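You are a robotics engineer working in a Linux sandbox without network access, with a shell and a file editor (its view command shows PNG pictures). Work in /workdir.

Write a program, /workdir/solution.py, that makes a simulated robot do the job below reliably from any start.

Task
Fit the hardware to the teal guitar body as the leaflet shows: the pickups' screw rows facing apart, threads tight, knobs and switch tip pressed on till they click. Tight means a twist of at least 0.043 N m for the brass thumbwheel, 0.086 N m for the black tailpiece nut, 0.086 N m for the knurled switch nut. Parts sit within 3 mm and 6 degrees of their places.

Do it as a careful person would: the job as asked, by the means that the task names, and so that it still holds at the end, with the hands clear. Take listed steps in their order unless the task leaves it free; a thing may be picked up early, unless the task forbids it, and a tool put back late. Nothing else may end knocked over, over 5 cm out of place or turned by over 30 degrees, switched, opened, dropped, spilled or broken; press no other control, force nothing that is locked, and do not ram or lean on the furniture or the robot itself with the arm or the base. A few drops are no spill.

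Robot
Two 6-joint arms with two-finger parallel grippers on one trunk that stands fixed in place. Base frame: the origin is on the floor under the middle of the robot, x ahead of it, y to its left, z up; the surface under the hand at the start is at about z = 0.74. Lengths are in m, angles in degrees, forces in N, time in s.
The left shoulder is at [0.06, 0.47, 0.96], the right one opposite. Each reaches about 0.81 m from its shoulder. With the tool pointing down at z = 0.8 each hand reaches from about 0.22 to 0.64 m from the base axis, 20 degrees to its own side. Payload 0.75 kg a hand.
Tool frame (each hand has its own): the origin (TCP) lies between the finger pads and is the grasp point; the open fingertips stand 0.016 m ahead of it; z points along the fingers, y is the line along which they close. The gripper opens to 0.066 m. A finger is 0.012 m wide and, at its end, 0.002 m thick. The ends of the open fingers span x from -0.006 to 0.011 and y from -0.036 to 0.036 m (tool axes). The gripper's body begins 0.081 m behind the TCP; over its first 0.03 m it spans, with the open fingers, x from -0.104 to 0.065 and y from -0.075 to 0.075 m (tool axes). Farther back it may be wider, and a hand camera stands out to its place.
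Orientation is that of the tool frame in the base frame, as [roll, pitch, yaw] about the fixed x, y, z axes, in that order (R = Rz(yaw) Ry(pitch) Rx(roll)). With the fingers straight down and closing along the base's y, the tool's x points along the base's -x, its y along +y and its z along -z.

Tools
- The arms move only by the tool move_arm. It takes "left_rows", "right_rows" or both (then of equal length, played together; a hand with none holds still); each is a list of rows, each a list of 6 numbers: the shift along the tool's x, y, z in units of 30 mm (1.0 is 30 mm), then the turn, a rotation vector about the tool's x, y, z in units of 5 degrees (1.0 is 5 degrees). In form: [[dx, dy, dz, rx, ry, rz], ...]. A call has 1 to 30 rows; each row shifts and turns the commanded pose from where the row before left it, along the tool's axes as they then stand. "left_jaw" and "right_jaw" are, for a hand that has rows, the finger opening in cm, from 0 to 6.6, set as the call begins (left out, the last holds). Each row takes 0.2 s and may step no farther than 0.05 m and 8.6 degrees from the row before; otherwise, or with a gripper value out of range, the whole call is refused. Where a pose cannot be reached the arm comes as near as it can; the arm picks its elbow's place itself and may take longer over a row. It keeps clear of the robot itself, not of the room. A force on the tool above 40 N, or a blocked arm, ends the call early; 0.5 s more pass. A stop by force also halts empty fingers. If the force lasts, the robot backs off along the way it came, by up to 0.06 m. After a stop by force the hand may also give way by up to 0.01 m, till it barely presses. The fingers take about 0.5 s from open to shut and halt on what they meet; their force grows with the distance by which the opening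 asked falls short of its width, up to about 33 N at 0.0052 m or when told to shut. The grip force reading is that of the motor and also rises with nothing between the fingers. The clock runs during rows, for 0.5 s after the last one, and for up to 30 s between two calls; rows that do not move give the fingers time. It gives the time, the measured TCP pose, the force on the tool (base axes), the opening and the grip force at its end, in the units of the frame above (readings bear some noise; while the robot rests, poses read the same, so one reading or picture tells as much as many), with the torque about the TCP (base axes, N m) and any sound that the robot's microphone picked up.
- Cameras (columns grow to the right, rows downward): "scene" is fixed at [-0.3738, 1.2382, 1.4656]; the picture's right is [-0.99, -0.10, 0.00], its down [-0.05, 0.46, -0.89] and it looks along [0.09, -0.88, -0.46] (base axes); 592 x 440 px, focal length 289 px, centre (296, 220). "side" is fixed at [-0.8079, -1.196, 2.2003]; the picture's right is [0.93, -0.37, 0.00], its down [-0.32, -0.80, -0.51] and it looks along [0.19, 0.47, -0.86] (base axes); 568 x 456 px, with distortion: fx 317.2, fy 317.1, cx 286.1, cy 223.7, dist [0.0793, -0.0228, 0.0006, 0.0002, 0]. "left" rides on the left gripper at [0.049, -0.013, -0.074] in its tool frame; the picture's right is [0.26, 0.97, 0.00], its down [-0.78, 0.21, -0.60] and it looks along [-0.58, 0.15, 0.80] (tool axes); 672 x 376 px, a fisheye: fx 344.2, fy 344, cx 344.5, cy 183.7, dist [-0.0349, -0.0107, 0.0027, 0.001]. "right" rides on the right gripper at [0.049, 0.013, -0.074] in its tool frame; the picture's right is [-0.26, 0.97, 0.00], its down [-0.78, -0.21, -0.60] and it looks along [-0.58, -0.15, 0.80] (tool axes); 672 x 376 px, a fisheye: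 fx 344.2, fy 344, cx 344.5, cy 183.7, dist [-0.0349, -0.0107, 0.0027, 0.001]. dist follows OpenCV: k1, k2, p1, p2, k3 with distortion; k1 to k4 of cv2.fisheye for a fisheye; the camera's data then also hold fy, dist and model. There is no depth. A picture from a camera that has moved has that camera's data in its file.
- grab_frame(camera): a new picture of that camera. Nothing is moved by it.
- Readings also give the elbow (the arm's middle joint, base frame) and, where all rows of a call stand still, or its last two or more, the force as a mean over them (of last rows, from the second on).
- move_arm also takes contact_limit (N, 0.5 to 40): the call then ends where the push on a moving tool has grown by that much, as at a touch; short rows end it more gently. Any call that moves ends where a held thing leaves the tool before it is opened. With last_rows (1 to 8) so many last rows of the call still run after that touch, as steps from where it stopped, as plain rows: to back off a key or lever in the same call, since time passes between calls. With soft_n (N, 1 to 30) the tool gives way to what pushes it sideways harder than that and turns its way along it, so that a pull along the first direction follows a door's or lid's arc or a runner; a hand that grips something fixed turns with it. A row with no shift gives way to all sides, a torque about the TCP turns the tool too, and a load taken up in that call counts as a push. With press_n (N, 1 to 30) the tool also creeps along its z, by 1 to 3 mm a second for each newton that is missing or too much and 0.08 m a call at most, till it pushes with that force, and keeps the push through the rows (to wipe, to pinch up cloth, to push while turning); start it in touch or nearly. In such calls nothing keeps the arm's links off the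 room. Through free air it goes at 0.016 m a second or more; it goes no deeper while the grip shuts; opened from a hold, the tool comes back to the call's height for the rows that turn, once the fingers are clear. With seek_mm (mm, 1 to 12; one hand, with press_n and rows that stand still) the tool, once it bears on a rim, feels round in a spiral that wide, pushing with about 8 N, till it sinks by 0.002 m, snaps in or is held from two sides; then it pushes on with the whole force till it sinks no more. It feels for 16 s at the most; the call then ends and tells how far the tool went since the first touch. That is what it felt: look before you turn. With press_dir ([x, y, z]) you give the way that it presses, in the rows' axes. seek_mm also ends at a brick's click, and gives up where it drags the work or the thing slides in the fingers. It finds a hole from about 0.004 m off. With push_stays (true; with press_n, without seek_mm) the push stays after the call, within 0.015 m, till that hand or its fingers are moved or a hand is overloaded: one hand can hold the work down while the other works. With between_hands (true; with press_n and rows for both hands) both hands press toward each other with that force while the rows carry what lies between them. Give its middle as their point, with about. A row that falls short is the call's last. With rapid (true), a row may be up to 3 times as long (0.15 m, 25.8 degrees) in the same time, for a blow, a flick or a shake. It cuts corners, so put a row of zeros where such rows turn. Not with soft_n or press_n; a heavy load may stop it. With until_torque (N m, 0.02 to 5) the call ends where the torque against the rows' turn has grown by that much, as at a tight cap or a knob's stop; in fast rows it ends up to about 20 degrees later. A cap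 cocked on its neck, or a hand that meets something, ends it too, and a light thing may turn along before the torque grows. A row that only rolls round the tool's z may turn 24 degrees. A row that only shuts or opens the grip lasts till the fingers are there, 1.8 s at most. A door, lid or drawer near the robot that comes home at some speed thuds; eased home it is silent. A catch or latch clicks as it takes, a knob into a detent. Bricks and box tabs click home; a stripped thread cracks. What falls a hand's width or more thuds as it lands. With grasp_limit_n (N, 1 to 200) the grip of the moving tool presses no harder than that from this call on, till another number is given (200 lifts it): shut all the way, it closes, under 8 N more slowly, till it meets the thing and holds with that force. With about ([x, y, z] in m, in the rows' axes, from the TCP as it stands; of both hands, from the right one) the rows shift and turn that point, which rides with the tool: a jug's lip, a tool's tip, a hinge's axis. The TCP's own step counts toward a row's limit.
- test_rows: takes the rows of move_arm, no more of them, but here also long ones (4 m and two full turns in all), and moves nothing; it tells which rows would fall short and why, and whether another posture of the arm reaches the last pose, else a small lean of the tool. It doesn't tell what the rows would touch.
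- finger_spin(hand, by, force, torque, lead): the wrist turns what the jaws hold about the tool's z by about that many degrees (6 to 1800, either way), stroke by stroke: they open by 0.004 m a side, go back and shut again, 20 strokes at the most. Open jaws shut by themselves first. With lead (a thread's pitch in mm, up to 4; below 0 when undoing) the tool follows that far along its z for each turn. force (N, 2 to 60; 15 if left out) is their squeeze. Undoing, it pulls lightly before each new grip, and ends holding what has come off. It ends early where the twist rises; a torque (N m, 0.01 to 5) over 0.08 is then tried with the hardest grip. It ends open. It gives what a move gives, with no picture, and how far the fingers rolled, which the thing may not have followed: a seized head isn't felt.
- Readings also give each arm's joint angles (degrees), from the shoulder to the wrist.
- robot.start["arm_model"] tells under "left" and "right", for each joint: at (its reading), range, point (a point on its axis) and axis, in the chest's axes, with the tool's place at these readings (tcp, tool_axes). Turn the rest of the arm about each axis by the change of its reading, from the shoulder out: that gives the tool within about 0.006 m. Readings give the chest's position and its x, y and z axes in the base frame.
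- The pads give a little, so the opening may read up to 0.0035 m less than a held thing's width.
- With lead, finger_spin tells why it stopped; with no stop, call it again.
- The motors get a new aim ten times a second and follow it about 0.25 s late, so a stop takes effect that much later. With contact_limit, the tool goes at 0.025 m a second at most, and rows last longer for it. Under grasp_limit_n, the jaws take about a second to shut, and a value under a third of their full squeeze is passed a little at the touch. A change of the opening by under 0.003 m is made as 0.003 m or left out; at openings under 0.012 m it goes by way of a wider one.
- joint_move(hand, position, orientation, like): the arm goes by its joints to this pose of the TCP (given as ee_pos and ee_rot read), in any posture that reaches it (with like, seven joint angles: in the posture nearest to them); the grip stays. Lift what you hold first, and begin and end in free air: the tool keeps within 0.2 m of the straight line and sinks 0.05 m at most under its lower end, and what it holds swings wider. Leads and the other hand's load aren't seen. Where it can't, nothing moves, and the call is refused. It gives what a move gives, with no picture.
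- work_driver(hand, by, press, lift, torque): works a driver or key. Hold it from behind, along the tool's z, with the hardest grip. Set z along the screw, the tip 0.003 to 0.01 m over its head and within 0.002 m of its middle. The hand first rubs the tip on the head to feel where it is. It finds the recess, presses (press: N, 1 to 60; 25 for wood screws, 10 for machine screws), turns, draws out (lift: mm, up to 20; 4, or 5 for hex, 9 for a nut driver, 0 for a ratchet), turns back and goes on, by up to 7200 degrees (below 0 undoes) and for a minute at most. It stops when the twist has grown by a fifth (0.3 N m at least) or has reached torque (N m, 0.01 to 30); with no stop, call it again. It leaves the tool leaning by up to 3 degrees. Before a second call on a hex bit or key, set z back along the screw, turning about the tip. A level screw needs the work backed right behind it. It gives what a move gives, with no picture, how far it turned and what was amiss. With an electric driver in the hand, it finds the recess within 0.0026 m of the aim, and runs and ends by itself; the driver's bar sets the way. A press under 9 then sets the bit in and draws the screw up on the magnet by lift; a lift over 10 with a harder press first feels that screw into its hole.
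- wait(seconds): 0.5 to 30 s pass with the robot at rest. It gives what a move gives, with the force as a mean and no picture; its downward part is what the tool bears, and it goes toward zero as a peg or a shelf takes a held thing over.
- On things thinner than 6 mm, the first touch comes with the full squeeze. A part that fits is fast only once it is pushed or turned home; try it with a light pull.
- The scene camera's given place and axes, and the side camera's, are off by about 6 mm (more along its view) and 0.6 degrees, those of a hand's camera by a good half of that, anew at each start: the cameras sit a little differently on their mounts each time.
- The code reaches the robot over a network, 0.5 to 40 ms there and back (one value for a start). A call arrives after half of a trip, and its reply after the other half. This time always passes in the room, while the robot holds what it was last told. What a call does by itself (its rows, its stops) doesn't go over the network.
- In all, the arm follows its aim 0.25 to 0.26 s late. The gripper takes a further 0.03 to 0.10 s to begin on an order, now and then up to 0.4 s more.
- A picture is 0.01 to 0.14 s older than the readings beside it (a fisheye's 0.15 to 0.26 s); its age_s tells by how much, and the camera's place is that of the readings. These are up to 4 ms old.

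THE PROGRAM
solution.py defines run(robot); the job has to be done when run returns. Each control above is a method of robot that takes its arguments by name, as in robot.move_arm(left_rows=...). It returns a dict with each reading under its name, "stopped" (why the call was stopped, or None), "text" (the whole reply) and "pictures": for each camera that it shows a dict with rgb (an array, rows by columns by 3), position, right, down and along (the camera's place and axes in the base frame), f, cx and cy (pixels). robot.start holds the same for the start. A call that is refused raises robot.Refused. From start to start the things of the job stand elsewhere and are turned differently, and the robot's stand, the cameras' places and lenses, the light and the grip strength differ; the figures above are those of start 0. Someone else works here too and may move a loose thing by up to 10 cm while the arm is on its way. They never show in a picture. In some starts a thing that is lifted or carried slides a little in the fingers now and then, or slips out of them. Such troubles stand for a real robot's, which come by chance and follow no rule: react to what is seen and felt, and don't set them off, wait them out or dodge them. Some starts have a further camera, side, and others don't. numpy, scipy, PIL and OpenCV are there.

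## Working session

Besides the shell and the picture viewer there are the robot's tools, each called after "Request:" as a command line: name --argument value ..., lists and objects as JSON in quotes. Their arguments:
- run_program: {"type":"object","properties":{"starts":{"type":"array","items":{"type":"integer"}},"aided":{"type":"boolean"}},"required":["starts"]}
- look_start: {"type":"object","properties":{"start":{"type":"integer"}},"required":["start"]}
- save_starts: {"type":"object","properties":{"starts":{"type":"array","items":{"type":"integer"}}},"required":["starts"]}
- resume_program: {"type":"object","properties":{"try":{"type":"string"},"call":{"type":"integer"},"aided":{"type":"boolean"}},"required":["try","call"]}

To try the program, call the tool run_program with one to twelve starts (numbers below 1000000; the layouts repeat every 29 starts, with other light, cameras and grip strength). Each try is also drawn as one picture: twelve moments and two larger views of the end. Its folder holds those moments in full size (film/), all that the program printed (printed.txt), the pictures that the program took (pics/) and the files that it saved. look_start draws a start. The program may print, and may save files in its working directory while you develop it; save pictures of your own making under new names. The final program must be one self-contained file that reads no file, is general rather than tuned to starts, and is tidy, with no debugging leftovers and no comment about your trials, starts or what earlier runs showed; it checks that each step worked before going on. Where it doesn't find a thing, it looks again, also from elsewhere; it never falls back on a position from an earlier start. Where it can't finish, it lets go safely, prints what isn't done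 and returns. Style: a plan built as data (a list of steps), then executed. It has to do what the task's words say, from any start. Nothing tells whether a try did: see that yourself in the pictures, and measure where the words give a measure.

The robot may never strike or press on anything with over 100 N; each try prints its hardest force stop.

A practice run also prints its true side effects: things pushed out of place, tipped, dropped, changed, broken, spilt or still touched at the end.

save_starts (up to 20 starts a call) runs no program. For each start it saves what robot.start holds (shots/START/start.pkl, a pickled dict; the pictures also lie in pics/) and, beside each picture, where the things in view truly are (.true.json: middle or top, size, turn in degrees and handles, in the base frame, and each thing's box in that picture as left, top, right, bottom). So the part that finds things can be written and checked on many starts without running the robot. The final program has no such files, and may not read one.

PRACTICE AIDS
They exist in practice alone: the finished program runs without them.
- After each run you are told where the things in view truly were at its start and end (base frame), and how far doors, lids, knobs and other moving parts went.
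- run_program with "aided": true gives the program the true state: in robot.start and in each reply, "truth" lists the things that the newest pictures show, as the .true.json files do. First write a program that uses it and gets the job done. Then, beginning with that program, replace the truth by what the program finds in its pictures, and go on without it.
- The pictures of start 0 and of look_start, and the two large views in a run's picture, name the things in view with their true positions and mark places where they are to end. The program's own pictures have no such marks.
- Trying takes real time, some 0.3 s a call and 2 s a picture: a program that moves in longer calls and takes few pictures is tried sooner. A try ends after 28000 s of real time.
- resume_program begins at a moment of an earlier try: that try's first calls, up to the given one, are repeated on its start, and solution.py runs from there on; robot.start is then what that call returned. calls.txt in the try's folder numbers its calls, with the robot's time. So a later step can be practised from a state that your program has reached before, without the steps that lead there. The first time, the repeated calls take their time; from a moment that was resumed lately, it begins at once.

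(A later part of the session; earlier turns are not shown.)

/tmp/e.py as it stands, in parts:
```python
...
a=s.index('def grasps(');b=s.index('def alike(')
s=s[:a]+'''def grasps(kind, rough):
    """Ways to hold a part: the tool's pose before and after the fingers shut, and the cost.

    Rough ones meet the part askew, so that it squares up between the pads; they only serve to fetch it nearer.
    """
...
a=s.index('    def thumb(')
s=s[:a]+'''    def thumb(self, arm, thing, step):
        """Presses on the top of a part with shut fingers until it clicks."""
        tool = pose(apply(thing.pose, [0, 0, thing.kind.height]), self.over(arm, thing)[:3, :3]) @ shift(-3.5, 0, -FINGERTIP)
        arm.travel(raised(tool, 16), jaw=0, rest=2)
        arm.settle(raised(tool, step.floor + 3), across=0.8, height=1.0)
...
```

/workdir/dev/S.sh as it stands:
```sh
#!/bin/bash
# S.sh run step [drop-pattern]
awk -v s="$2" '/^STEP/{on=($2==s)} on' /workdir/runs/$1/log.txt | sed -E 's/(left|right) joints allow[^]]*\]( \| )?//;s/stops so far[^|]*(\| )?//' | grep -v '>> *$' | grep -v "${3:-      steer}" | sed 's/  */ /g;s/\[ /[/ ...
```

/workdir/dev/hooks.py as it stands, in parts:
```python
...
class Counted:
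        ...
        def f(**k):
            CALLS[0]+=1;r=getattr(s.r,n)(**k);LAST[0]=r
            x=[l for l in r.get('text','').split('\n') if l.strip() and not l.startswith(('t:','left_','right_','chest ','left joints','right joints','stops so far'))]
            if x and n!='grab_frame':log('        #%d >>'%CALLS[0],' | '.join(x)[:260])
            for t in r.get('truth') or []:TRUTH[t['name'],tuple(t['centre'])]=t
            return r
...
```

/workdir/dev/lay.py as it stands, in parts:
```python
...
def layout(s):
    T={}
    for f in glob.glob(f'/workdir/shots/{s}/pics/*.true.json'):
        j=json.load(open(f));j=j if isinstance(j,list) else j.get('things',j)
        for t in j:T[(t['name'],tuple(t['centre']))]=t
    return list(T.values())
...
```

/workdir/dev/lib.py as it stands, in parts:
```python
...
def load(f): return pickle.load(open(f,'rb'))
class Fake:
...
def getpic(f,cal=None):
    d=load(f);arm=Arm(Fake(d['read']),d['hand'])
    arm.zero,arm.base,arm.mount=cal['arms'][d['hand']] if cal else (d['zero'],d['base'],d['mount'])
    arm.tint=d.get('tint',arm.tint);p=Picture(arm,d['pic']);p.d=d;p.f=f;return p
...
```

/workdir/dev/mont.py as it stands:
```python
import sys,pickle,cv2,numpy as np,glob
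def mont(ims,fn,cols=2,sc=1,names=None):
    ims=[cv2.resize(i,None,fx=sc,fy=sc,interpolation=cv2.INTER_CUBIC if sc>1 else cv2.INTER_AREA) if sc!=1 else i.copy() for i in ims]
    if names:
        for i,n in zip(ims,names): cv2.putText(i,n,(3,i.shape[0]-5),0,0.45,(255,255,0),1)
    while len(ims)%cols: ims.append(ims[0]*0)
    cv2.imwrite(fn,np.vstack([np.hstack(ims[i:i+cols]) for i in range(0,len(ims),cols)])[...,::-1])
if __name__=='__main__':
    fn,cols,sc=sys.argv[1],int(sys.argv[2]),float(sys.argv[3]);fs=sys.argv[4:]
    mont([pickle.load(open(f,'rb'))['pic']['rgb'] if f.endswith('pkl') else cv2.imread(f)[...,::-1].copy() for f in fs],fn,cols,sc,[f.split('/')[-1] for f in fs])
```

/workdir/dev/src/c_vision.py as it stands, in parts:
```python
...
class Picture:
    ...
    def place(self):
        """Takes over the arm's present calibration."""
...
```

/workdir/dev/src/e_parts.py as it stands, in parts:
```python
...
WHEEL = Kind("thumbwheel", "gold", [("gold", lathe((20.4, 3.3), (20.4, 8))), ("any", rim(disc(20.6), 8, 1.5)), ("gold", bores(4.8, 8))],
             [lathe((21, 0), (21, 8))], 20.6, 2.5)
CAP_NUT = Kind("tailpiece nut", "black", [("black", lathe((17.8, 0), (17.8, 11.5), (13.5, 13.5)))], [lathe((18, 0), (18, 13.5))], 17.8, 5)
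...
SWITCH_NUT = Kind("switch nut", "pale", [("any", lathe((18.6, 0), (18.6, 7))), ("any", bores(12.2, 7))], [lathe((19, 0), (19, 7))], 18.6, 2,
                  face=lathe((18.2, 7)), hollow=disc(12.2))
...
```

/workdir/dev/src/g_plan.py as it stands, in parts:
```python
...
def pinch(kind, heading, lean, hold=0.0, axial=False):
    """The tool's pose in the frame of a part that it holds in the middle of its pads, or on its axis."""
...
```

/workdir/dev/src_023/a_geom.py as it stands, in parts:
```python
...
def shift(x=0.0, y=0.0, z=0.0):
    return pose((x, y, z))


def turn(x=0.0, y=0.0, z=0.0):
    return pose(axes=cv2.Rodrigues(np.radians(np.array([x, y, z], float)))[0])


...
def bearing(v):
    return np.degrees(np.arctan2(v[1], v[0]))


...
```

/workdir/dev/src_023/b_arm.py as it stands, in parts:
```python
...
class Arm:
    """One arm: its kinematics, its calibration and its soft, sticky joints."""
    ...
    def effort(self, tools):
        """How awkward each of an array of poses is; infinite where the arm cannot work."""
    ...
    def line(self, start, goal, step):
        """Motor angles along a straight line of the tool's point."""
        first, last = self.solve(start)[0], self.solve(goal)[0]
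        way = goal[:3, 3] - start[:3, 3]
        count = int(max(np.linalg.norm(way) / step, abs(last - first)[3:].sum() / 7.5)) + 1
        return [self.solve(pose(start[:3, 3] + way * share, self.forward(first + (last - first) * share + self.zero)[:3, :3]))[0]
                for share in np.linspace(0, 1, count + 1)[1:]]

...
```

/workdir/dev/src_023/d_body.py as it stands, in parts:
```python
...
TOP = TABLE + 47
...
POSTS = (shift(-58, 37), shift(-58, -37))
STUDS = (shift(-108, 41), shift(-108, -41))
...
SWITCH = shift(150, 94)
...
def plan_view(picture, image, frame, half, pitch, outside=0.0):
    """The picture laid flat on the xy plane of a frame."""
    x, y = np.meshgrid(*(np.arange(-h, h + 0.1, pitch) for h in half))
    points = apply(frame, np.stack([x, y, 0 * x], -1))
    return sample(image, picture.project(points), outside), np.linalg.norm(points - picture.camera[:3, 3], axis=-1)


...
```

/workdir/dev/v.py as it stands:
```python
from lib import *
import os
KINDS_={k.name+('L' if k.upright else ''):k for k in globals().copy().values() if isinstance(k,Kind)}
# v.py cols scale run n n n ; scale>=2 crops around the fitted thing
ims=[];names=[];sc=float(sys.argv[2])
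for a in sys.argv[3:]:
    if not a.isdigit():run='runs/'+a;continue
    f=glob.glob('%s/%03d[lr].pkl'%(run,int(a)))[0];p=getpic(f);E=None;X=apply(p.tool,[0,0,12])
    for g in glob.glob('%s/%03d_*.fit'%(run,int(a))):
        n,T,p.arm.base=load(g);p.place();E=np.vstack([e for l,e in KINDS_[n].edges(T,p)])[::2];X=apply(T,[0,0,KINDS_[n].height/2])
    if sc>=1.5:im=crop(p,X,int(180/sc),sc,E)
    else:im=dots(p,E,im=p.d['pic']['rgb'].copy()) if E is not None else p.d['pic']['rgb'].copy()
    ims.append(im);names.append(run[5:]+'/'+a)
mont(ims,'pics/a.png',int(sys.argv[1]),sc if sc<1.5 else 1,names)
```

```bash
cd /workdir; for s in 29 32 34 43 47 55; do echo "== $s"; dev/S.sh 024_start$s 18 | grep -E "leg|over|  *in \[|seek|down|strokes|TROUBLE|truth" | head -12; dev/S.sh 024_start$s 18 | grep -c "stroke "; done
```

```text
== 29
 leg right last cost 2.9 lean 12 t1689 #989 gap 66.0 ff 0 F [21. 15. -0.] 
 over [-0.13 -0.12 10.07 0.3 0.18 -0.13] t1713 #1005 gap 16.8 ff 33 F [-17. -12. 0.] 
 in [-0.53 0.24 6.86 0.3 0.28 -0.1] t1714 #1007 gap 16.8 ff 33 F [11. 7. 6.] 
 down [-0.5 0.35 6.76 0.4 0.28 -0.09] t1716 #1009 gap 16.8 ff 33 F [-10. -7. 4.] 
 strokes -156 156 lean 2
 truth [([-130.0, 70.0, 9.0], [-3, 21], -66.0, 87)]
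10
== 32
 leg right last cost 4.6 lean 12 t2409 #1682 gap 66.0 ff 0 F [7. 6. 2.] 
 over [0.29 -0.05 10.27 0.37 -0.11 -0.01] t2427 #1696 gap 16.9 ff 28 F [-18. -13. 1.] 
 in [-0.07 0.5 5.77 0.37 -0.11 -0.01] t2429 #1698 gap 16.7 ff 28 F [17. 14. 6.] 
 down [-0.07 0.5 5.77 0.37 -0.11 -0.01] t2429 #1698 gap 16.7 ff 28 F [17. 14. 6.] 
 strokes -156 156 lean 4
TROUBLE the fingers did not get around the switch nut t2455 #1710 gap 26.9 ff 0 F [8. 6. 5.] 
 leg right last cost 2.9 lean 10 t2466 #1716 gap 65.9 ff 0 F [9. 5. 4.] 
TROUBLE the switch nut is not where it was t2470 #1718 gap 65.9 ff 0 F [20. 16. -3.] 
 leg right last cost 2.8 lean 12 t2476 #1723 gap 65.9 ff 0 F [-12. -9. 0.] 
TROUBLE the switch nut is not in the fingers t2496 #1733 gap 11.1 ff 28 F [5. 3. 9.] 
 leg right last cost 3.4 lean 16 t2507 #1740 gap 65.9 ff 0 F [-16. -13. 0.] 
TROUBLE the right arm was stopped on its way: stopped in row 9 (right hand): the held thing left the tool
1
== 34
 leg right last cost 2.8 lean 12 t2042 #1224 gap 65.9 ff 0 F [19. 18. -3.] 
 over [0.06 0.13 11.63 0.1 -0.13 -0.] t2058 #1234 gap 17.1 ff 33 F [6. 4. 4.] 
 in [0.22 -0.08 6.13 -0.1 -0.13 -0.1] t2059 #1235 gap 16.8 ff 33 F [-16. -12. 3.] 
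 down [0.22 -0.08 6.13 -0.1 -0.13 -0.1] t2059 #1235 gap 16.8 ff 33 F [-16. -12. 3.] 
 strokes -156 156 lean 2
 truth [([-110.0, 43.0, 16.0], [9, 22], -72.0, 0), ([-111.0, -39.0, 16.0], [9, 22], -131.0, 0)]
10
== 43
 leg right last cost 0.6 lean 6 t1946 #1176 gap 65.6 ff 0 F [3. 2. -7.] 
 over [-0.32 0.82 11.67 0.23 -0.25 0.08] t1970 #1195 gap 17.0 ff 26 F [3. 2. 1.] 
 in [-0.6 -0.71 6.16 -0.46 -0.22 0.07] t1972 #1197 gap 16.7 ff 26 F [-20. -14. 0.] 
 down [-0.6 -0.71 6.16 -0.46 -0.22 0.07] t1972 #1197 gap 16.7 ff 26 F [-20. -14. 0.] 
 over [-0.1 0.1 10.67 -0.15 0.06 0.02] t1977 #1202 gap 16.7 ff 26 F [7. 5. 1.] 
 in [-1.02 -0.93 5.57 0.05 0.06 0.15] t1978 #1203 gap 16.7 ff 26 F [11. 8. 9.] 
 down [-1.02 -0.93 5.57 0.05 0.06 0.15] t1978 #1203 gap 16.7 ff 26 F [11. 8. 9.] 
 strokes -156 156 lean 0
 truth [([-111.0, -40.0, 16.0], [9, 22], 50.0, 0), ([-111.0, 42.0, 16.0], [9, 22], -126.0, 0)]
10
== 47
0
== 55
 leg right last cost 16.6 lean 28 t2450 #1734 gap 66.1 ff 0 F [18. 16. -4.] 
 over [0.38 -0.75 10.58 -0.81 -0.07 -0.53] t2487 #1757 gap 17.6 ff 32 F [-16. -15. 2.] 
 in [0.2 1.68 10.19 -0.71 -0.07 -0.55] t2488 #1758 gap 17.6 ff 33 F [-17. -16. 2.] 
 seek [-2.07 2.04 3.52 1.05 -0.06 -1.07] t2507 #1761 gap 16.8 ff 33 F [-5. -6. 6.] 
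 down [-0.69 0.86 3.3 0.56 -0.18 0.12] t2508 #1763 gap 16.8 ff 33 F [2. 4. 0.] 
 strokes -24 21 lean 20
TROUBLE the fingers did not get around the switch nut t2524 #1774 gap 26.3 ff 0 F [-13. -11. 2.] 
 strokes -24 21 lean 20
TROUBLE the fingers did not get around the switch nut t2553 #1796 gap 26.9 ff 0 F [-20. -17. 0.] 
 leg right last cost 16.5 lean 30 t2561 #1802 gap 65.8 ff 0 F [-9. -9. 2.] 
 over [-2.18 -1.76 7.03 -1.87 0.38 0.02] t2582 #1819 gap 16.8 ff 32 F [2. 9. -9.] 
 in [-1.72 -2.04 3.8 -1.78 0.46 0.21] t2584 #1821 gap 16.8 ff 33 F [-5. 2. -9.] 
21
```

```bash
cd /workdir; dev/S.sh 024_start55 18 XXX | head -90
```

```text
STEP 18 switch nut t0
 leg right last cost 16.6 lean 28 t2450 #1734 gap 66.1 ff 0 F [18. 16. -4.] 
 inspect p561 switch nut [1. 1.4 -0.7 0. 0.1 -0.] 70/57
 steer [-0.35 -1.01 -0.64]
 steer [1.59 -0.25 0.83]
 steer [0.86 -0.53 0.73]
 steer [-1.75 -1.5 0.27]
 steer [1.19 1.64 0.22]
 steer [-1.02 -0.74 -0.64]
 steer [-0.22 0.13 -0.64]
 at [0.51 -0.1 0.45 -0.45 0.31 0.28] t2470 #1745 gap 35.0 ff 0 F [0. 2. 2.] 
 shut [0.61 0.25 0.62 -0.55 0.41 0.28] t2472 #1746 gap 17.6 ff 33 F [0. 3. 2.] 
 in hand p562 switch nut [-0.3 -0.1 -0.6 0.1 -0.1 -0.] 71/57
 body [0.08 -0.29 -0.3 -0.01 -0.03 0.43] 53 53
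 in hand p563 switch nut [0.4 0. -0.5 0.1 -0. -0.] 67/57
 steer [-0.12 -1.02 -2.3]
 steer [0.64 -0.45 0.23]
 steer [0.45 0.33 1.11]
 steer [0.35 0.43 1.01]
 steer [-0.34 -0.37 -0.9]
 steer [-0.12 -0.58 -0.1]
 over [0.38 -0.75 10.58 -0.81 -0.07 -0.53] t2487 #1757 gap 17.6 ff 32 F [-16. -15. 2.] 
 steer [1.49 1.2 4.2]
 in [0.2 1.68 10.19 -0.71 -0.07 -0.55] t2488 #1758 gap 17.6 ff 33 F [-17. -16. 2.] 
 #1760 >> the right tool went since the first touch: [-0.0025, 0.0005, -0.0029]
 seek [-2.07 2.04 3.52 1.05 -0.06 -1.07] t2507 #1761 gap 16.8 ff 33 F [-5. -6. 6.] 
 steer [0.05 1.55 -2.27]
 steer [-0.02 1.01 -2.22]
 down [-0.69 0.86 3.3 0.56 -0.18 0.12] t2508 #1763 gap 16.8 ff 33 F [2. 4. 0.] 
 strokes -24 21 lean 20
 steer [0.95 0.06 1.21]
 steer [-0.34 0.54 1.98]
 steer [0.12 0.86 0.2]
 stroke 44 [0.99 0.21 -2.12] 0.15 t2520 #1771 gap 18.2 ff 34 F [15. 14. 7.] 
 steer [1.46 -0.48 3.42]
 steer [1.57 0.22 4.23]
TROUBLE the fingers did not get around the switch nut t2524 #1774 gap 26.3 ff 0 F [-13. -11. 2.] 
 body [0.14 0.45 0.42 0.01 -0. -0.28] 27 29
 body [1.48 -0.18 1.12 -0.06 -0.06 0.29] 76 82
 relocated p566 switch nut [-0.7 -1.5 6.2 -0.8 -1.4 0.] 131/125
 strokes -24 21 lean 20
 steer [0.1 0.85 1.98]
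 steer [1.48 0.54 1.48]
 steer [0.2 -0.77 -1.06]
 steer [-0.4 -1.27 -2.26]
 steer [-0.58 -0.37 -0.95]
 stroke 44 [-0.95 0.42 -1.13] 0.07 t2542 #1787 gap 18.2 ff 33 F [12. 10. 8.] 
 steer [-0.41 -0.86 0.17]
 stroke 88 [-1.21 0.28 0.73] 0.18 t2546 #1790 gap 17.9 ff 33 F [17. 18. 4.] 
 steer [2.6 2.04 5.58]
 steer [1.24 1.52 2.74]
 steer [-2.05 -1.59 -3.36]
 steer [-1.68 -1.35 -3.61]
 steer [1.65 1.82 7.26]
TROUBLE the fingers did not get around the switch nut t2553 #1796 gap 26.9 ff 0 F [-20. -17. 0.] 
 body [-0.08 0.3 0.07 -0. -0. -0.22] 25 27
 body [1.01 0.84 0.43 -0.03 -0.1 0.05] 71 74
 relocated p568 switch nut [-1.7 4. -0.5 1.9 2. -0.] 89/121
 leg right last cost 16.5 lean 30 t2561 #1802 gap 65.8 ff 0 F [-9. -9. 2.] 
 body [0.48 -1.92 -0.31 -0.01 0. -0.1] 21 22
 inspect p569 switch nut [-1.3 -1.6 1.3 -0. -0.1 0.] 52/58
 steer [-0.32 2.69 1.6]
 steer [-0.2 -0.19 -0.9]
 steer [0.17 0.13 -0.64]
 at [0.13 -0.04 0.66 0.02 -0.53 -0.02] t2570 #1808 gap 35.0 ff 0 F [-16. -15. 2.] 
 shut [0.12 0.19 0.9 0.37 -0.41 -0.28] t2572 #1809 gap 16.8 ff 33 F [-15. -14. 2.] 
 in hand p570 switch nut [-0.8 -0.3 -0.4 0. 0.2 -0.] 51/55
 body [0. 0. 0. 0. 0. 0.] 0 54
 in hand p571 switch nut [1. 0.1 -1.1 0. -0.5 -0.] 49/56
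 steer [-3.46 -0.77 -8.01]
 steer [-2.35 0.81 -2.35]
 steer [-3. 0.37 -2.58]
 steer [-2.81 0.38 -2.57]
 steer [-2.14 0.61 -3.05]
 steer [-2.25 0.71 -3.66]
 over [-2.18 -1.76 7.03 -1.87 0.38 0.02] t2582 #1819 gap 16.8 ff 32 F [2. 9. -9.] 
 steer [-1.72 0.53 0.42]
 steer [-2.15 0.15 -2.19]
 in [-1.72 -2.04 3.8 -1.78 0.46 0.21] t2584 #1821 gap 16.8 ff 33 F [-5. 2. -9.] 
 steer [-1.6 0.07 -2.29]
 steer [-1.48 0.06 -2.29]
 down [-1.2 -1.55 3.19 -1.59 0.46 0.22] t2586 #1823 gap 16.8 ff 33 F [-15. -6. -8.] 
 strokes -24 21 lean 20
 steer [1.37 -0.95 0.19]
 steer [0.08 0.65 0.58]
 steer [0.84 1. 0.51]
 steer [0.92 0.9 0.38]
 steer [0.33 0.87 2.33]
 steer [0.78 0.36 2.17]
 steer [0.64 -0.22 0.78]
```

```bash
cd /workdir; cat dev/lay.py; cat dev/lib.py | head -60; ls shots | head -40 | tr '\n' ' '
```

```text
import json,glob,numpy as np,pickle
def layout(s):
    T={}
    for f in glob.glob(f'/workdir/shots/{s}/pics/*.true.json'):
        j=json.load(open(f));j=j if isinstance(j,list) else j.get('things',j)
        for t in j:T[(t['name'],tuple(t['centre']))]=t
    return list(T.values())
if __name__=='__main__':
    for s in range(29):
        L=layout(s);b=[t for t in L if 'body' in t['name']][0];o=[]
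        for t in L:
            x,y,z=t['centre'];d=np.hypot(x-.06,abs(y)-.47)
            if t is not b and (d>.6 or t['tilt'] not in(0,90)):o.append(f"{t['name'].split()[-1]}({x:.2f},{y:.2f} d{d:.2f} y{t['yaw']:.0f}{' T%d'%t['tilt'] if t['tilt'] else ''})")
        print(s,len(L),b['centre'][:2],b['yaw'],' '.join(o))
import glob,pickle,sys
sys.path.insert(0,'/workdir/dev')
from mont import mont
log=lambda *a:None
exec(compile(''.join(open(f).read() for f in sorted(glob.glob('/workdir/dev/src/*.py'))),'/workdir/solution.py','exec'))
np.set_printoptions(precision=2,suppress=True,linewidth=200)
def load(f): return pickle.load(open(f,'rb'))
class Fake:
    def __init__(s,start): s.start=start
def dots(pic,edges,sc=1,im=None,col=(255,0,0),hid=False):
    if im is None:
        im=np.clip(pic.rgb,0,255).astype(np.uint8)
        if hid: im[pic.hidden>0,2]=140
        if sc!=1: im=cv2.resize(im,None,fx=sc,fy=sc,interpolation=cv2.INTER_CUBIC)
    for p in pic.project(edges[:,:3]):
        if np.all(abs(p)<2000):cv2.circle(im,tuple(np.round(((p+.5)*sc-.5)*16).astype(int)),8,col,-1,cv2.LINE_AA,4)
    return im
def getpic(f,cal=None):
    d=load(f);arm=Arm(Fake(d['read']),d['hand'])
    arm.zero,arm.base,arm.mount=cal['arms'][d['hand']] if cal else (d['zero'],d['base'],d['mount'])
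    arm.tint=d.get('tint',arm.tint);p=Picture(arm,d['pic']);p.d=d;p.f=f;return p
def crop(p,X,half,sc,edges=None,gamma=1):
    c=p.project(np.array(X,float));x,y=np.round(c).astype(int)-half;M=np.array([[sc,0,-x*sc+(sc-1)/2],[0,sc,-y*sc+(sc-1)/2]],float)
    im=cv2.warpAffine(((p.d['pic']['rgb']/255.)**gamma*255).astype(np.uint8),M,(int(2*half*sc),int(2*half*sc)),flags=cv2.INTER_CUBIC)
    if edges is not None:
        for q in p.project(edges[:,:3])@M[:,:2].T+M[:,2]:
            if abs(q).max()<3000:cv2.circle(im,tuple(np.round(q*16).astype(int)),10,(255,0,0),-1,cv2.LINE_AA,4)
    return im
0 1 10 11 12 13 14 15 16 17 18 19 2 20 21 22 23 24 25 26 27 28 29 3 30 31 4 5 6 7 8 9 
```

```bash
cd /workdir/dev; cat > q1.py <<'E'
from lib import *
from lay import layout
for s in range(29):
    st=load(f'/workdir/shots/{s}/start.pkl');arms=[Arm(Fake(st),n) for n in('left','right')]
    L=layout(s);b=[t for t in L if 'body' in t['name']][0]
    B=shift(b['centre'][0]*1000,b['centre'][1]*1000,TOP)@turn(z=b['yaw']);o=[]
    for kind,seat in ((SWITCH_NUT,SWITCH@shift(z=6)),(CAP_NUT,STUDS[0]@shift(z=14)),(CAP_NUT,STUDS[1]@shift(z=14)),(WHEEL,POSTS[0]@shift(z=5)),(WHEEL,POSTS[1]@shift(z=5))):
        P=B@seat;r=[]
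        for arm in arms:
            h=bearing(P[:3,3]-arm.shoulder)-bearing(P[:2,0])
            le=np.array([P@pinch(kind,h,l,axial=True) for l in range(0,41,2)]);f=np.isfinite(arm.effort(le))
            r.append((2*f.argmax() if f.any() else 99,arm.name[0],int(np.hypot(*(P[:3,3]-arm.shoulder)[:2]))))
        o.append('%2d%s%d'%min(r))
    print(s,b['centre'][:2],b['yaw'],*o)
print(b)
E
python3 q1.py
```

```text
0 [0.447, 0.027] -90.0  2r593  0l543  0l481  0l572  0l520
1 [0.447, 0.077] -90.0 10r623  0l514  0l448  0l540  0l484
2 [0.447, -0.023] -90.0  0r565  0l575  0l517  6l607  0l558
3 [0.447, 0.027] -90.0  2r593  0l543  0l481  0l572  0l520
4 [0.447, 0.027] -90.0  2r593  0l543  0l481  0l572  0l520
5 [0.447, 0.027] -90.0  2r593  0l543  0l481  0l572  0l520
6 [0.447, 0.027] -90.0  2r593  0l543  0l481  0l572  0l520
7 [0.497, 0.077] -90.0 20r663  0l556  0l487  0l580  0l521
8 [0.447, 0.027] -90.0  2r593  0l543  0l481  0l572  0l520
9 [0.447, 0.027] -90.0  2r593  0l543  0l481  0l572  0l520
10 [0.447, 0.027] -90.0  2r593  0l543  0l481  0l572  0l520
11 [0.497, 0.077] -90.0 20r663  0l556  0l487  0l580  0l521
12 [0.499, -0.014] -89.0  8r617  6l607  0l546 14l637  0l585
13 [0.447, -0.073] -90.0  0r540  6l610  0l555 10r621  0r574
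14 [0.426, 0.048] -98.0  0r564  0l529  0l459  0l552  0l492
15 [0.444, -0.023] -91.0  0r559  0l575  0l516  6l606  0l556
16 [0.447, 0.077] -90.0 10r623  0l514  0l448  0l540  0l484
17 [0.447, 0.077] -90.0 10r623  0l514  0l448  0l540  0l484
18 [0.453, 0.029] -90.0  4r599  0l547  0l484  0l575  0l522
19 [0.497, -0.023] -90.0  6r608  8l613  0l552 14l643  0l590
20 [0.447, 0.027] -90.0  2r593  0l543  0l481  0l572  0l520
21 [0.447, 0.027] -90.0  2r593  0l543  0l481  0l572  0l520
22 [0.447, 0.027] -90.0  2r593  0l543  0l481  0l572  0l520
23 [0.497, -0.023] -90.0  6r608  8l613  0l552 14l643  0l590
24 [0.447, 0.027] -90.0  2r593  0l543  0l481  0l572  0l520
25 [0.445, -0.01] -90.0  0r570  0l565  0l506  2l596  0l546
26 [0.447, 0.127] -90.0 18r656  0l488  0l418  0l510  0l451
27 [0.497, -0.023] -90.0  6r608  8l613  0l552 14l643  0l590
28 [0.447, 0.027] -90.0  2r593  0l543  0l481  0l572  0l520
{'name': 'teal guitar body', 'centre': [0.447, 0.027, 0.776], 'size': [0.415, 0.322, 0.066], 'yaw': -90.0, 'tilt': 0, 'foot_top_z': [0.743, 0.809], 'box': [101, -16, 528, 271]}
```

```bash
cd /workdir; dev/S.sh 024_start48 11 | head -40; echo; dev/S.sh 024_start47 15 | head -60; echo;  dev/S.sh 024_start36 2 | head -24
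```

```text
STEP 11 control panel t0
 leg right last cost 3.3 lean 18 t1642 #1077 gap 37.6 ff 0 F [11. 3. -1.] 
 inspect p122 control panel [-0.5 -2.4 -1.2 -0.1 0.1 -0.1] 138/149
 at [-0.01 0.17 0.01 0.23 0.05 0.41] t1686 #1086 gap 50.0 ff 0 F [-8. -5. 0.] 
 shut [0.29 -0.67 -0.19 0.33 0.05 0.41] t1688 #1087 gap 32.8 ff 33 F [-5. -2. 2.] 
 #1088 >> stopped in row 6 (right hand): the held thing left the tool
TROUBLE the right arm was stopped on its way: stopped in row 6 (right hand): the held thing left the tool
 body [-0. 0. 0. 0. 0. -0.] 0 0
 spot control panel 0.14 0.06 0.03 0.03 0.02 0.01
 body [-0. 0. 0. 0. 0. -0.] 0 0
 spot control panel 0.12 0.05 0.02 0.02 0.01 0.00
 body [1.26 -0.1 -0.02 0.02 -0.01 -0.17] 83 84
 body [-0.11 0.49 -0.06 0.01 0.01 0.03] 96 99
 body [0.25 -0.07 0.15 0.1 -0.13 -0.07] 217 217
 body [0.41 0.23 -0.24 -0.04 -0.01 -0.09] 147 150
 spot control panel 0.12 0.05 0.04 0.03B 0.03B 0.03B
 spot control panel 0.10 0.06 0.03B 0.03B 0.03B 0.03B
 spot control panel 0.10B 0.09 0.09 0.08B 0.07 0.06B
 spot control panel 0.09 0.08B 0.07B 0.06 0.06B 0.06B
FAILED 11 a control panel is nowhere to be seen
 truth []
== saved 11 call 1214

STEP 15 knob 4 t0
 leg right last cost 1.5 lean 12 t2304 #1585 gap 65.8 ff 0 F [14. 26. -2.] 
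 inspect p457 knob [0. 0. 0. 0. 0. 0.] 0/42
TROUBLE the knob is not where it was t2309 #1587 gap 65.8 ff 0 F [-0. 0. 6.] 
 body [0. 0. 0. 0. 0. -0.] 0 0
 spot knob 0.12 0.10
 body [-4.73 4.92 1.11 0.05 0.05 -0.43] 132 146
 body [-1.13 1.02 -0.44 0.01 0.02 0.4] 57 58
 body [-1.34 -1.05 2.86 -0.18 0.05 -0.61] 221 245
 body [1.74 1.87 1.01 0. -0.05 -0.45] 97 118
 spot knob 0.51B 0.47 0.23B 0.22 0.17B 0.12B
 leg left last cost 0.0 lean 0 t2326 #1601 gap 65.8 ff 0 F [12. -3. 0.] 
 body [0.41 3.5 0.12 0.01 0.01 -0.7] 8 49
 inspect p463 knob [0.1 0.1 0.9 0. 0.1 -0.] 35/41
 at [0.35 0.59 0.38 0.23 -0.61 -0.48] t2343 #1607 gap 34.9 ff 0 F [3. -1. 5.] 
 shut [-0.18 1.77 0.6 0.1 -0.61 -0.99] t2344 #1608 gap 19.6 ff 33 F [5. -3. 11.] 
 in hand p464 knob [2.9 -0.7 -4.8 1.5 3.6 -0.] 45/45
 at [-0.78 -0.57 -0.55 0.03 0.09 -0.25] t2349 #1613 gap 26.7 ff 0 F [6. -6. 1.] 
 shut [0.32 -0.25 0.15 0.12 0.09 -0.46] t2351 #1614 gap 19.1 ff 33 F [8. -7. 2.] 
 in hand p465 knob [-2.8 0.3 -0.8 0.1 0.1 -0.] 31/42
 #1616 >> stopped in row 8 (left hand): the held thing left the tool
TROUBLE the left arm was stopped on its way: stopped in row 8 (left hand): the held thing left the tool
 body [-2. -11.2 -0.26 0.05 -0.01 2.47] 96 202
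 spot knob 0.51B 0.32B 0.28B 0.19B 0.19 0.16
 leg left last cost 0.0 lean 0 t2360 #1622 gap 66.0 ff 0 F [3. -2. -7.] 
 body [14.17 -16.51 0.27 0.01 0.02 -9.] 29 135
 inspect p467 knob [0.5 -1.2 0.5 -0.1 0.1 -0.] 33/42
 at [0.15 0.45 0.19 0.29 -0.77 -0.1] t2366 #1626 gap 34.9 ff 0 F [1. -2. 5.] 
 shut [0.65 2.14 1.84 0.5 -0.62 -2.09] t2368 #1627 gap 23.6 ff 33 F [4. -3. 9.] 
TROUBLE the knob is not in the fingers t2368 #1627 gap 23.6 ff 33 F [4. -3. 9.] 
 body [-4.48 -10.97 -0.26 -0.02 -0.02 2.97] 49 137
 spot knob 0.50B 0.22B 0.20B 0.17 0.12B 0.12B
 leg left last cost 0.0 lean 0 t2374 #1632 gap 65.5 ff 0 F [-1. 1. -8.] 
 body [14.91 -16.82 0.24 0.01 0.02 -9.31] 32 138
 inspect p469 knob [0.6 -0.4 0.6 -0.1 0.1 -0.] 27/41
 at [-0.05 -0.15 -0.14 0.04 -0.56 -0.34] t2384 #1639 gap 34.5 ff 0 F [5. -5. 3.] 
 shut [0.09 2.45 0.41 0.07 -0.32 -2.03] t2385 #1640 gap 23.7 ff 33 F [-1. 0. 7.] 
TROUBLE the knob is not in the fingers t2385 #1640 gap 23.7 ff 33 F [-1. 0. 7.] 
 body [-5.2 -10.66 0.1 -0.04 -0.01 3.17] 45 138
 spot knob 0.49B 0.22B 0.17B 0.17B 0.15 0.11B
 leg left last cost 0.0 lean 0 t2392 #1645 gap 65.7 ff 0 F [0. 0. -8.] 
 body [14.54 -16.6 0.19 0.01 0. -8.83] 27 141
 inspect p471 knob [0.8 -1.2 0.5 -0.1 0.1 -0.] 27/41
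 at [0.09 0.21 0.43 0.25 -0.74 -0.3] t2399 #1650 gap 34.7 ff 0 F [-11. 11. 2.] 
 shut [-0.12 3.15 -0.02 0.08 -0.32 -1.69] t2401 #1651 gap 24.1 ff 33 F [-9. 12. 3.] 
TROUBLE the knob is not in the fingers t2401 #1651 gap 24.1 ff 33 F [-9. 12. 3.] 
 body [-4.64 -10.6 -0.16 -0.01 -0.02 3.02] 45 134
 spot knob 0.56B 0.26B 0.15B 0.13B 0.12 0.09
 leg left last cost 0.0 lean 0 t2407 #1656 gap 66.0 ff 0 F [-0. 1. -8.] 
 body [13.37 -16.26 0.22 0. 0.01 -8.53] 34 138
 inspect p473 knob [0.7 -0.5 0.4 -0.1 0. -0.] 35/42
 at [-0.17 -0.11 -0.16 0.06 -0.25 -0.27] t2415 #1662 gap 34.9 ff 0 F [-8. 8. -0.] 
 shut [0.63 2.48 -0.43 -0.33 0.39 -2.04] t2417 #1663 gap 23.2 ff 33 F [-10. 13. 0.] 
TROUBLE the knob is not in the fingers t2417 #1663 gap 23.2 ff 33 F [-10. 13. 0.] 
 body [-3.57 -10.6 -0.02 0.01 -0. 3.] 45 128
 spot knob 0.60B 0.20 0.18B 0.12B 0.11B 0.11B
 leg left last cost 0.0 lean 0 t2423 #1668 gap 66.0 ff 0 F [0. 1. -8.] 
 body [11.61 -10.2 0.82 -0. 0.03 -6.75] 33 139
 inspect p475 knob [0.9 -0.6 0.7 -0.1 0.1 -0.] 30/41
 at [-3.4 -0.75 -9.14 0.43 -1.65 -0.47] t2431 #1673 gap 35.2 ff 1 F [-5. 6. 21.] 

STEP 2 pickup ring 1 t0
 leg left last cost 0.7 lean 6 t287 #157 gap 66.1 ff 0 F [16. -26. -3.] 
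 inspect p50 pickup ring [-0.4 1.4 -0.1 0.2 -0.1 0.] 234/234
 at [0.48 0.24 0.1 0.04 -0.12 0.12] t298 #163 gap 66.1 ff 0 F [-9. 2. 5.] 
 shut [-0.12 -0.69 0.48 -0.05 -0.01 0.12] t300 #164 gap 0.0 ff 19 F [-10. 1. 3.] 
TROUBLE the pickup ring is not in the fingers t300 #164 gap 0.0 ff 19 F [-10. 1. 3.] 
 body [-1.8 -0.42 -0.32 0.01 -0.03 0.03] 3 5
 spot pickup ring 0.14 0.08 0.05 0.05B 0.04 0.03
 body [-2.71 -0.9 -0.48 0.01 -0.05 0.11] 6 7
 spot pickup ring 0.14 0.08 0.05 0.04B 0.04 0.03
 body [0.1 -0.74 -0.08 -0.03 0.01 -0.07] 155 162
 body [-0.94 2.66 0.15 0. 0. 0.03] 25 25
 body [-0.75 -1.66 -0.21 -0.01 0.01 0.14] 102 102
 body [0.25 0.27 0.37 -0.05 0.11 -0.08] 74 77
 spot pickup ring 0.66 0.11 0.09 0.08 0.05B 0.04
 leg left last cost 0.7 lean 6 t318 #180 gap 65.7 ff 0 F [10. -3. 2.] 
 inspect p57 pickup ring [1.1 1. -1.8 0.3 -0. 0.2] 234/234
 at [-0.18 0.66 0.02 -0.23 0.03 0.07] t334 #185 gap 65.7 ff 0 F [-9. 1. 6.] 
 shut [-2.5 0.7 -0.2 -0.03 -0.18 0.07] t336 #186 gap 48.3 ff 26 F [-10. -0. 3.] 
 body [1.25 -0.4 0.16 -0.03 0.08 -0.06] 72 74
 in hand p58 pickup ring [0.1 -0. -0.5 0.1 0. -0.1] 199/210
 over [0.07 0.39 14.14 0. -0.1 0.22] t345 #192 gap 48.3 ff 26 F [3. -3. -1.] 
 in [-0.65 -0.42 7.09 0.13 -0.28 0.21] t347 #194 gap 48.3 ff 26 F [8. -7. 3.] 
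 down [0.58 0.91 0.87 0.33 -0.56 0.34] t349 #196 gap 48.3 ff 26 F [13. -11. 7.] 
```

```bash
cd /workdir; dev/S.sh 024_start55 16 | head -40; echo; dev/S.sh 024_start47 6 | head -60; echo;  dev/S.sh 024_start29 3 | head -24; dev/S.sh 024_start36 1 | head -30
```

```text
STEP 16 pickguard t0
TROUBLE no arm can bring the pickguard to its place t2343 #1659 gap 66.1 ff 0 F [10. -7. -5.] 
 body [0. -0. 0. 0. 0. 0.] 0 0
 spot pickguard 0.60 0.15 0.10 0.06 0.05B 0.05
 leg right last cost 0.8 lean 14 t2350 #1663 gap 66.1 ff 0 F [-21. -12. -2.] 
 inspect p551 pickguard [0.4 0.8 -5.2 1.2 -0. 0.2] 166/217
 at [-0.84 -2.06 -1.64 0.68 -0.22 -0.23] t2368 #1674 gap 60.8 ff 0 F [10. 5. 8.] 
 shut [-0.68 -1.42 -1.17 0.76 -0.34 -0.32] t2370 #1675 gap 51.2 ff 33 F [8. 4. 8.] 
 body [1.8 0.28 -0.02 -0.07 0.1 -0.05] 159 166
 in hand p552 pickguard [-0.8 -0.1 -1. 0.2 0.7 -0.9] 228/250
 over [0.21 -0.04 10.26 -0.4 0.19 0.16] t2379 #1681 gap 51.2 ff 33 F [7. 8. -2.] 
 in [0.12 -0.31 4.63 -0.91 0.49 0.03] t2380 #1682 gap 51.2 ff 33 F [11. 15. -1.] 
 down [-0.11 -0.83 1.32 -1.6 0.88 0.18] t2382 #1684 gap 51.2 ff 33 F [2. 4. 4.] 
 body [1.4 -0.67 -0.45 -0.08 0.14 0.02] 151 162
 released p553 pickguard [0.1 -0.6 0.3 0.4 -0.1 0.2] 187/211
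 truth [([89.0, -81.0, 8.0], [7, 10], -87.0, 0)]
== saved 16 call 1689

STEP 6 bridge t0
 leg left last cost 6.1 lean 23 t717 #379 gap 66.0 ff 0 F [-12. 15. -0.] 
 inspect p70 bridge [1.1 -0.4 -1. -0. 0. -0.] 52/52
 at [3.84 1.07 -3.48 -0.08 0.04 -0.18] t737 #389 gap 29.0 ff 0 F [-27. 11. 4.] 
TROUBLE the fingers did not get around the bridge t737 #389 gap 29.0 ff 0 F [-27. 11. 4.] 
 body [0. 0. 0. 0. 0. -0.] 0 0
 spot bridge 0.78 0.08 0.07 0.04 0.04
 leg left last cost 6.2 lean 23 t747 #393 gap 66.0 ff 0 F [6. -1. -6.] 
 inspect p72 bridge [0.4 -0.3 -0.5 -0. 0. -0.1] 51/51
 at [-0.04 -0.22 -0.64 0.21 0.14 -0.48] t762 #401 gap 29.0 ff 0 F [-24. 10. 2.] 
 shut [2. 0.96 -2.09 0.23 0.43 -0.57] t764 #402 gap 11.8 ff 33 F [-8. 4. 2.] 
 body [-1.44 0.53 0.83 -0.07 -0.1 -0.64] 99 155
 in hand p73 bridge [-6.5 0.1 1.8 0.7 13.3 -2.1] 22/49
 over [-0.26 -0.37 14.97 -0.23 0.05 0.04] t778 #411 gap 11.8 ff 34 F [8. -9. 2.] 
 in [-1.05 -0.9 11.64 -0.61 0.53 0.28] t780 #413 gap 11.8 ff 33 F [2. 0. 8.] 
 #415 >> the left tool went since the first touch: [-0.0004, -0.0003, -0.0081] | stopped in row 2 (left hand): it sank and bears again, or is held from two sides
 seek [-1.03 -0.33 3.87 -0.45 0.31 0.16] t785 #416 gap 11.8 ff 33 F [-0. -2. 0.] 
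 down [-1.41 -0.73 0.54 -0.83 0.72 0.12] t786 #417 gap 12.0 ff 33 F [3. -6. 5.] 
 body [0.64 0.25 1.23 -0.12 -0.04 0.28] 144 228
 released p75 bridge [-0.9 1.1 -1.7 -1.9 -1. -2.2] 25/72
 body [0.63 -0.37 -2.32 -0.1 -0.13 0.62] 95 108
 released p76 bridge [-0.3 1.1 0.2 -6.4 -0.4 -1.6] 41/133
TROUBLE the bridge does not sit in its place t799 #425 gap 65.7 ff 0 F [-17. 18. -0.] 
 body [0.6 -0.5 1.66 -0.03 -0.11 -0.18] 133 144
 body [-0.96 0.95 -0.83 0.06 -0. -0.4] 148 178
 relocated p78 bridge [0.2 -5.3 -3.8 -17.5 1.1 -3.6] 39/133
 body [0.15 -1.38 -1.16 0.01 -0.02 0.37] 124 145
 spot bridge 0.27B 0.12B 0.10B 0.10B 0.09B 0.07
 body [0. 0. 0. 0. 0. 0.] 0 0
 spot bridge 0.27B 0.12B 0.10B 0.10B 0.09B 0.07
 body [0.28 -1.21 0.55 0.06 0.07 -0.47] 129 139
 body [1.26 4.01 0.02 0.04 -0.1 0.38] 100 111
 body [-1.62 -3.27 0.16 -0.01 -0.02 -0.57] 196 214
 body [0.81 2.15 -0.31 -0.03 -0.03 0.48] 122 150
 spot bridge 0.29 0.19 0.13 0.10B 0.10B 0.09
 spot bridge 0.15 0.14 0.13 0.12 0.10 0.09
 spot bridge 0.24B 0.15B 0.14B 0.14B 0.13 0.12B
 spot bridge 0.25 0.20 0.18 0.15B 0.13B 0.12B
FAILED 6 a bridge is nowhere to be seen
 truth [([-60.0, 10.0, 24.0], [9, 39], -92.0, 11)]
== saved 6 call 551

STEP 3 pickup ring 2 t0
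 leg left relay cost 4.1 lean 0 t334 #198 gap 66.0 ff 0 F [16. -22. -1.] 
 inspect p57 pickup ring [0.5 0.5 0.2 0. 0. 0.] 234/234
 at [-0.1 0.11 -0.23 0.37 -0.65 -0.28] t343 #204 gap 66.0 ff 0 F [4. -1. 4.] 
 shut [0.07 0.27 0.39 0.46 -0.86 -0.29] t345 #205 gap 48.3 ff 32 F [0. -1. 6.] 
 #206 >> stopped in row 12 (left hand): the held thing left the tool
TROUBLE the left arm was stopped on its way: stopped in row 12 (left hand): the held thing left the tool
 body [0.9 0.27 0.39 -0.01 0.02 -0.18] 39 55
 spot pickup ring 0.87 0.08 0.06 0.06 0.06 0.05
 leg left relay cost 4.7 lean 0 t353 #211 gap 66.0 ff 0 F [-0. 0. -8.] 
 inspect p59 pickup ring [-0.2 -0.2 -0.8 0.1 -0. 0.2] 232/233
 at [-0.77 -0.54 0.03 -0. -0.14 -0.05] t361 #216 gap 66.0 ff 0 F [7. -2. -0.] 
 shut [-0.22 -1. 0.03 0.09 -0.04 -0.24] t362 #217 gap 48.3 ff 33 F [8. -3. 1.] 
 body [0.01 0.26 -0.17 0.17 0.07 0.06] 96 107
 in hand p60 pickup ring [-0.4 -0. -0.2 -0.1 -0. 0.1] 183/187
 put [-0.35 0.74 0.66 -0.03 0.12 0.28] t371 #223 gap 48.3 ff 33 F [-1. 3. 3.] 
 leg right last cost 1.7 lean 6 t306 #225 gap 66.0 ff 0 F [10. 3. -0.] 
 body [-0.53 1.5 0.29 -0.17 -0.16 0.57] 143 149
 inspect p61 pickup ring [1.4 -0.3 0.2 0.1 0. -0.4] 200/234
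 at [0.28 0. 0.29 0.15 -0.13 -0.12] t388 #232 gap 66.0 ff 0 F [6. 9. 3.] 
 shut [0.57 0.79 1.78 0.05 -0.14 -0.13] t389 #233 gap 48.3 ff 33 F [12. 18. 4.] 
 body [1.29 -2.01 -0.99 -0.02 -0.01 -0.4] 44 46
 in hand p62 pickup ring [-0.4 -0.1 -1.1 -0.2 -0.2 0.2] 196/214
 over [-0.22 0.12 14.73 0.19 0.17 0.06] t397 #237 gap 48.3 ff 33 F [2. 4. 5.] 
STEP 1 neck pickup t0
 leg left last cost 7.6 lean 23 t175 #98 gap 66.1 ff 0 F [16. -16. -2.] 
 inspect p39 pickup [1.8 -1.3 -0.8 -0.2 0. -0.7] 146/192
 at [0.08 0.08 -0.29 0.09 0.1 -0.14] t184 #102 gap 54.0 ff 0 F [3. -3. 6.] 
 shut [0.29 0.47 0.36 -0.15 0.21 -0.23] t186 #103 gap 37.2 ff 26 F [2. -3. 8.] 
 body [2.54 1.47 0.21 -0. -0.01 0.12] 23 23
 in hand p40 pickup [-0.6 0.5 0.3 0.2 0.2 -0.] 107/155
 over [1.14 1.44 17.04 0.52 -0.89 0.56] t200 #112 gap 37.2 ff 26 F [-9. 14. -4.] 
 in [0.98 0.6 11.5 1.02 -1.24 0.47] t201 #114 gap 37.2 ff 26 F [18. -26. 0.] 
 #116 >> the left tool went since the first touch: [0.0009, 0.0015, -0.0018]
 seek [2.23 3.16 -0. 2.67 -3.97 -0.78] t221 #117 gap 37.2 ff 26 F [2. -11. 9.] 
 down [2.23 3.16 -0. 2.67 -3.97 -0.78] t221 #117 gap 37.2 ff 26 F [2. -11. 9.] 
 body [0.67 0.04 0.09 -0.01 -0. 0.15] 33 33
 released p42 pickup [-0.9 0. 3.4 0.7 -8.1 0.1] 143/192
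 body [0.29 0.7 0.97 -0.08 -0.05 -0.29] 81 82
 released p43 pickup [2.3 -0.4 5.2 -0.7 -16.8 -0.1] 269/384
TROUBLE the pickup does not sit in its place t234 #125 gap 66.1 ff 0 F [-4. 6. 1.] 
 body [-1.09 0.15 0.55 -0.02 -0.02 0.16] 76 76
 body [-0.74 0.33 0.28 0.07 0.16 0.13] 109 122
 relocated p45 pickup [2.5 -1.2 5.9 -0.4 -17.1 0.7] 214/347
 leg left last cost 8.1 lean 32 t240 #131 gap 66.1 ff 0 F [10. -4. -2.] 
 body [3.09 -0.18 -0.5 -0.01 -0.01 -0.17] 45 48
 inspect p46 pickup [-0.3 0.7 -1.8 -0.3 0.1 -0.7] 167/192
 at [2.11 1.15 -0.95 -0.33 0.62 0.48] t265 #141 gap 49.8 ff 0 F [8. -9. 5.] 
 shut [1.7 -1.24 0.1 -0.31 0.69 0.29] t267 #142 gap 37.2 ff 25 F [9. -9. 6.] 
 body [0. 0.03 0. 0. -0. 0.05] 15 15
 in hand p47 pickup [0.3 0.5 -1.5 0.3 0.2 -0.4] 117/157
 over [-0.51 -0.64 13.18 -0.61 0.95 -0.24] t275 #148 gap 37.2 ff 27 F [-15. 21. -1.] 
 in [0.93 0.39 12.75 -0.41 0.77 -0.25] t276 #149 gap 37.2 ff 26 F [-17. 24. 1.] 
 #151 >> the left tool went since the first touch: [0.0002, 0.0, -0.0008] | stopped in row 2 (left hand): the force on the tool passed its limit at 40 N (the readings are
```

```bash
cd /workdir; grep -l "" runs/*/log.txt | wc -l; for f in runs/0[12]*/log.txt; do n=$(grep -c "  leg " $f); a=$(awk '/^STEP/{s=$3" "$4} /held thing left/ && />>/{printf "%s(%s);", s, $6}' $f); echo "$f $n $a"; done | awk '$2>0' | cut -c6-150
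```

```text
40
018_start0/log.txt 7 
018_start9/log.txt 7 
020_start0/log.txt 5 thumbwheel (a);
020_start1/log.txt 5 tailpiece nut(a);tailpiece nut(a);
020_start2/log.txt 4 
020_start3/log.txt 1 switch plate(a);
020_start4/log.txt 3 
020_start5/log.txt 5 
023_start0/log.txt 4 
023_start14/log.txt 4 
023_start18/log.txt 3 
023_start2/log.txt 6 
023_start3/log.txt 4 
023_start7/log.txt 2 switch plate(stopped);
024_start29/log.txt 50 pickup ring(12);
024_start32/log.txt 50 tailpiece nut(4);tailpiece nut(5);switch nut(9);
024_start34/log.txt 38 
024_start36/log.txt 26 tailpiece nut(5);tailpiece nut(5);tailpiece nut(5);tailpiece nut(5);
024_start43/log.txt 38 
024_start47/log.txt 38 knob 4(8);
024_start48/log.txt 24 tailpiece nut(5);tailpiece nut(5);tailpiece nut(6);tailpiece nut(5);control panel(6);
024_start55/log.txt 43 tailpiece nut(4);tailpiece nut(6);
```

```bash
cd /workdir; python3 dev/v.py 3 0.7 024_start48 123 124 024_start47 463 73 76 78
```

```text
(no output)
```

View /workdir/pics/a.png

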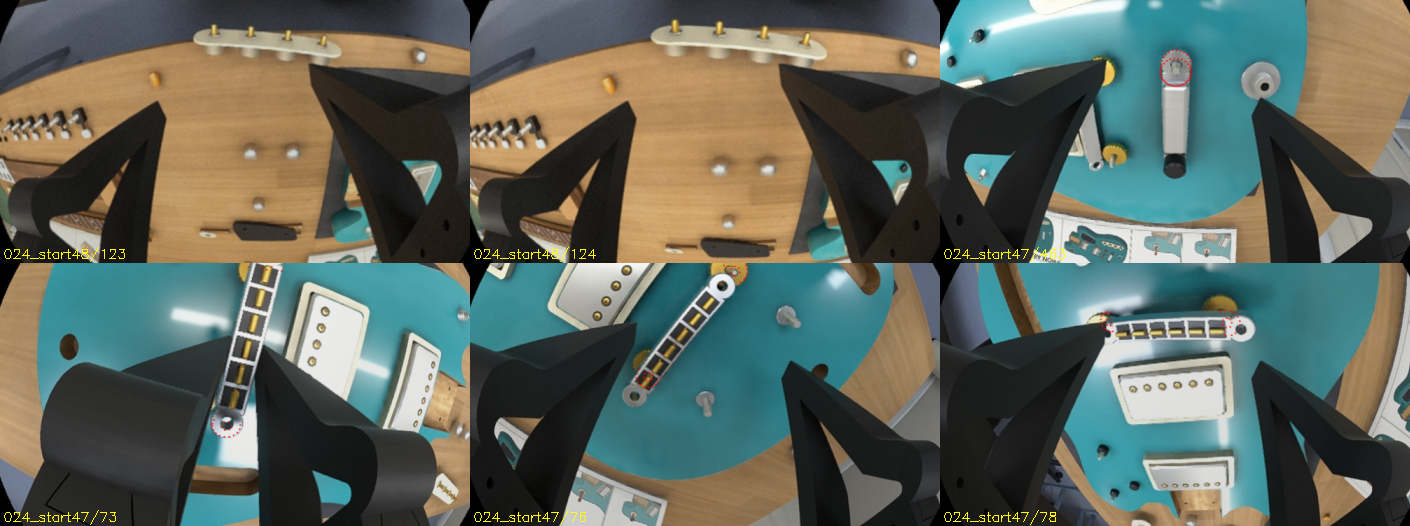

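```bash
cd /workdir/dev; cat > q2.py <<'E'
from lib import *
KINDS_={k.name+('L' if k.upright else ''):k for k in globals().copy().values() if isinstance(k,Kind)}
p=getpic(glob.glob('/workdir/runs/024_start48/123[lr].pkl')[0])
for t in p.d['truth']:
    if 'panel' in t['name'] or 'table' in t['name'] or 'bench' in t['name']:print(t)
ims=[]
for run,word in (('47','bridge'),('29','bridge'),('43','bridge'),('29','tailpiece'),('43','tailpiece')):
  for f in sorted(glob.glob(f'/workdir/runs/024_start{run}/*_ins.fit')):
    n,T,base=load(f)
    if n==word:
        p=getpic(glob.glob(f[:-8]+'[lr].pkl')[0]);p.arm.base=base;p.place()
        for z in (10.5,14):
            im,_=plan_view(p,p.d['pic']['rgb'],T@shift(z=z)@turn(z=90),(55,14),0.125)
            im=np.ascontiguousarray(im)
            for x in range(-50,51,10):cv2.line(im,(int((x+55)*8),0),(int((x+55)*8),14),(255,0,0),1)
            for y in range(-10,11,5):cv2.line(im,(0,int((y+14)*8)),(20,int((y+14)*8)),(255,0,0),1)
            ims.append(im)
        break
mont(ims,'/workdir/pics/a.png',2,0.9,['']*len(ims))
E
python3 q2.py
```

```text
{'name': 'cream control panel', 'centre': [0.296, -0.321, 0.756], 'size': [0.158, 0.034, 0.032], 'yaw': -99.0, 'tilt': 71, 'foot_top_z': [0.735, 0.777]}
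```

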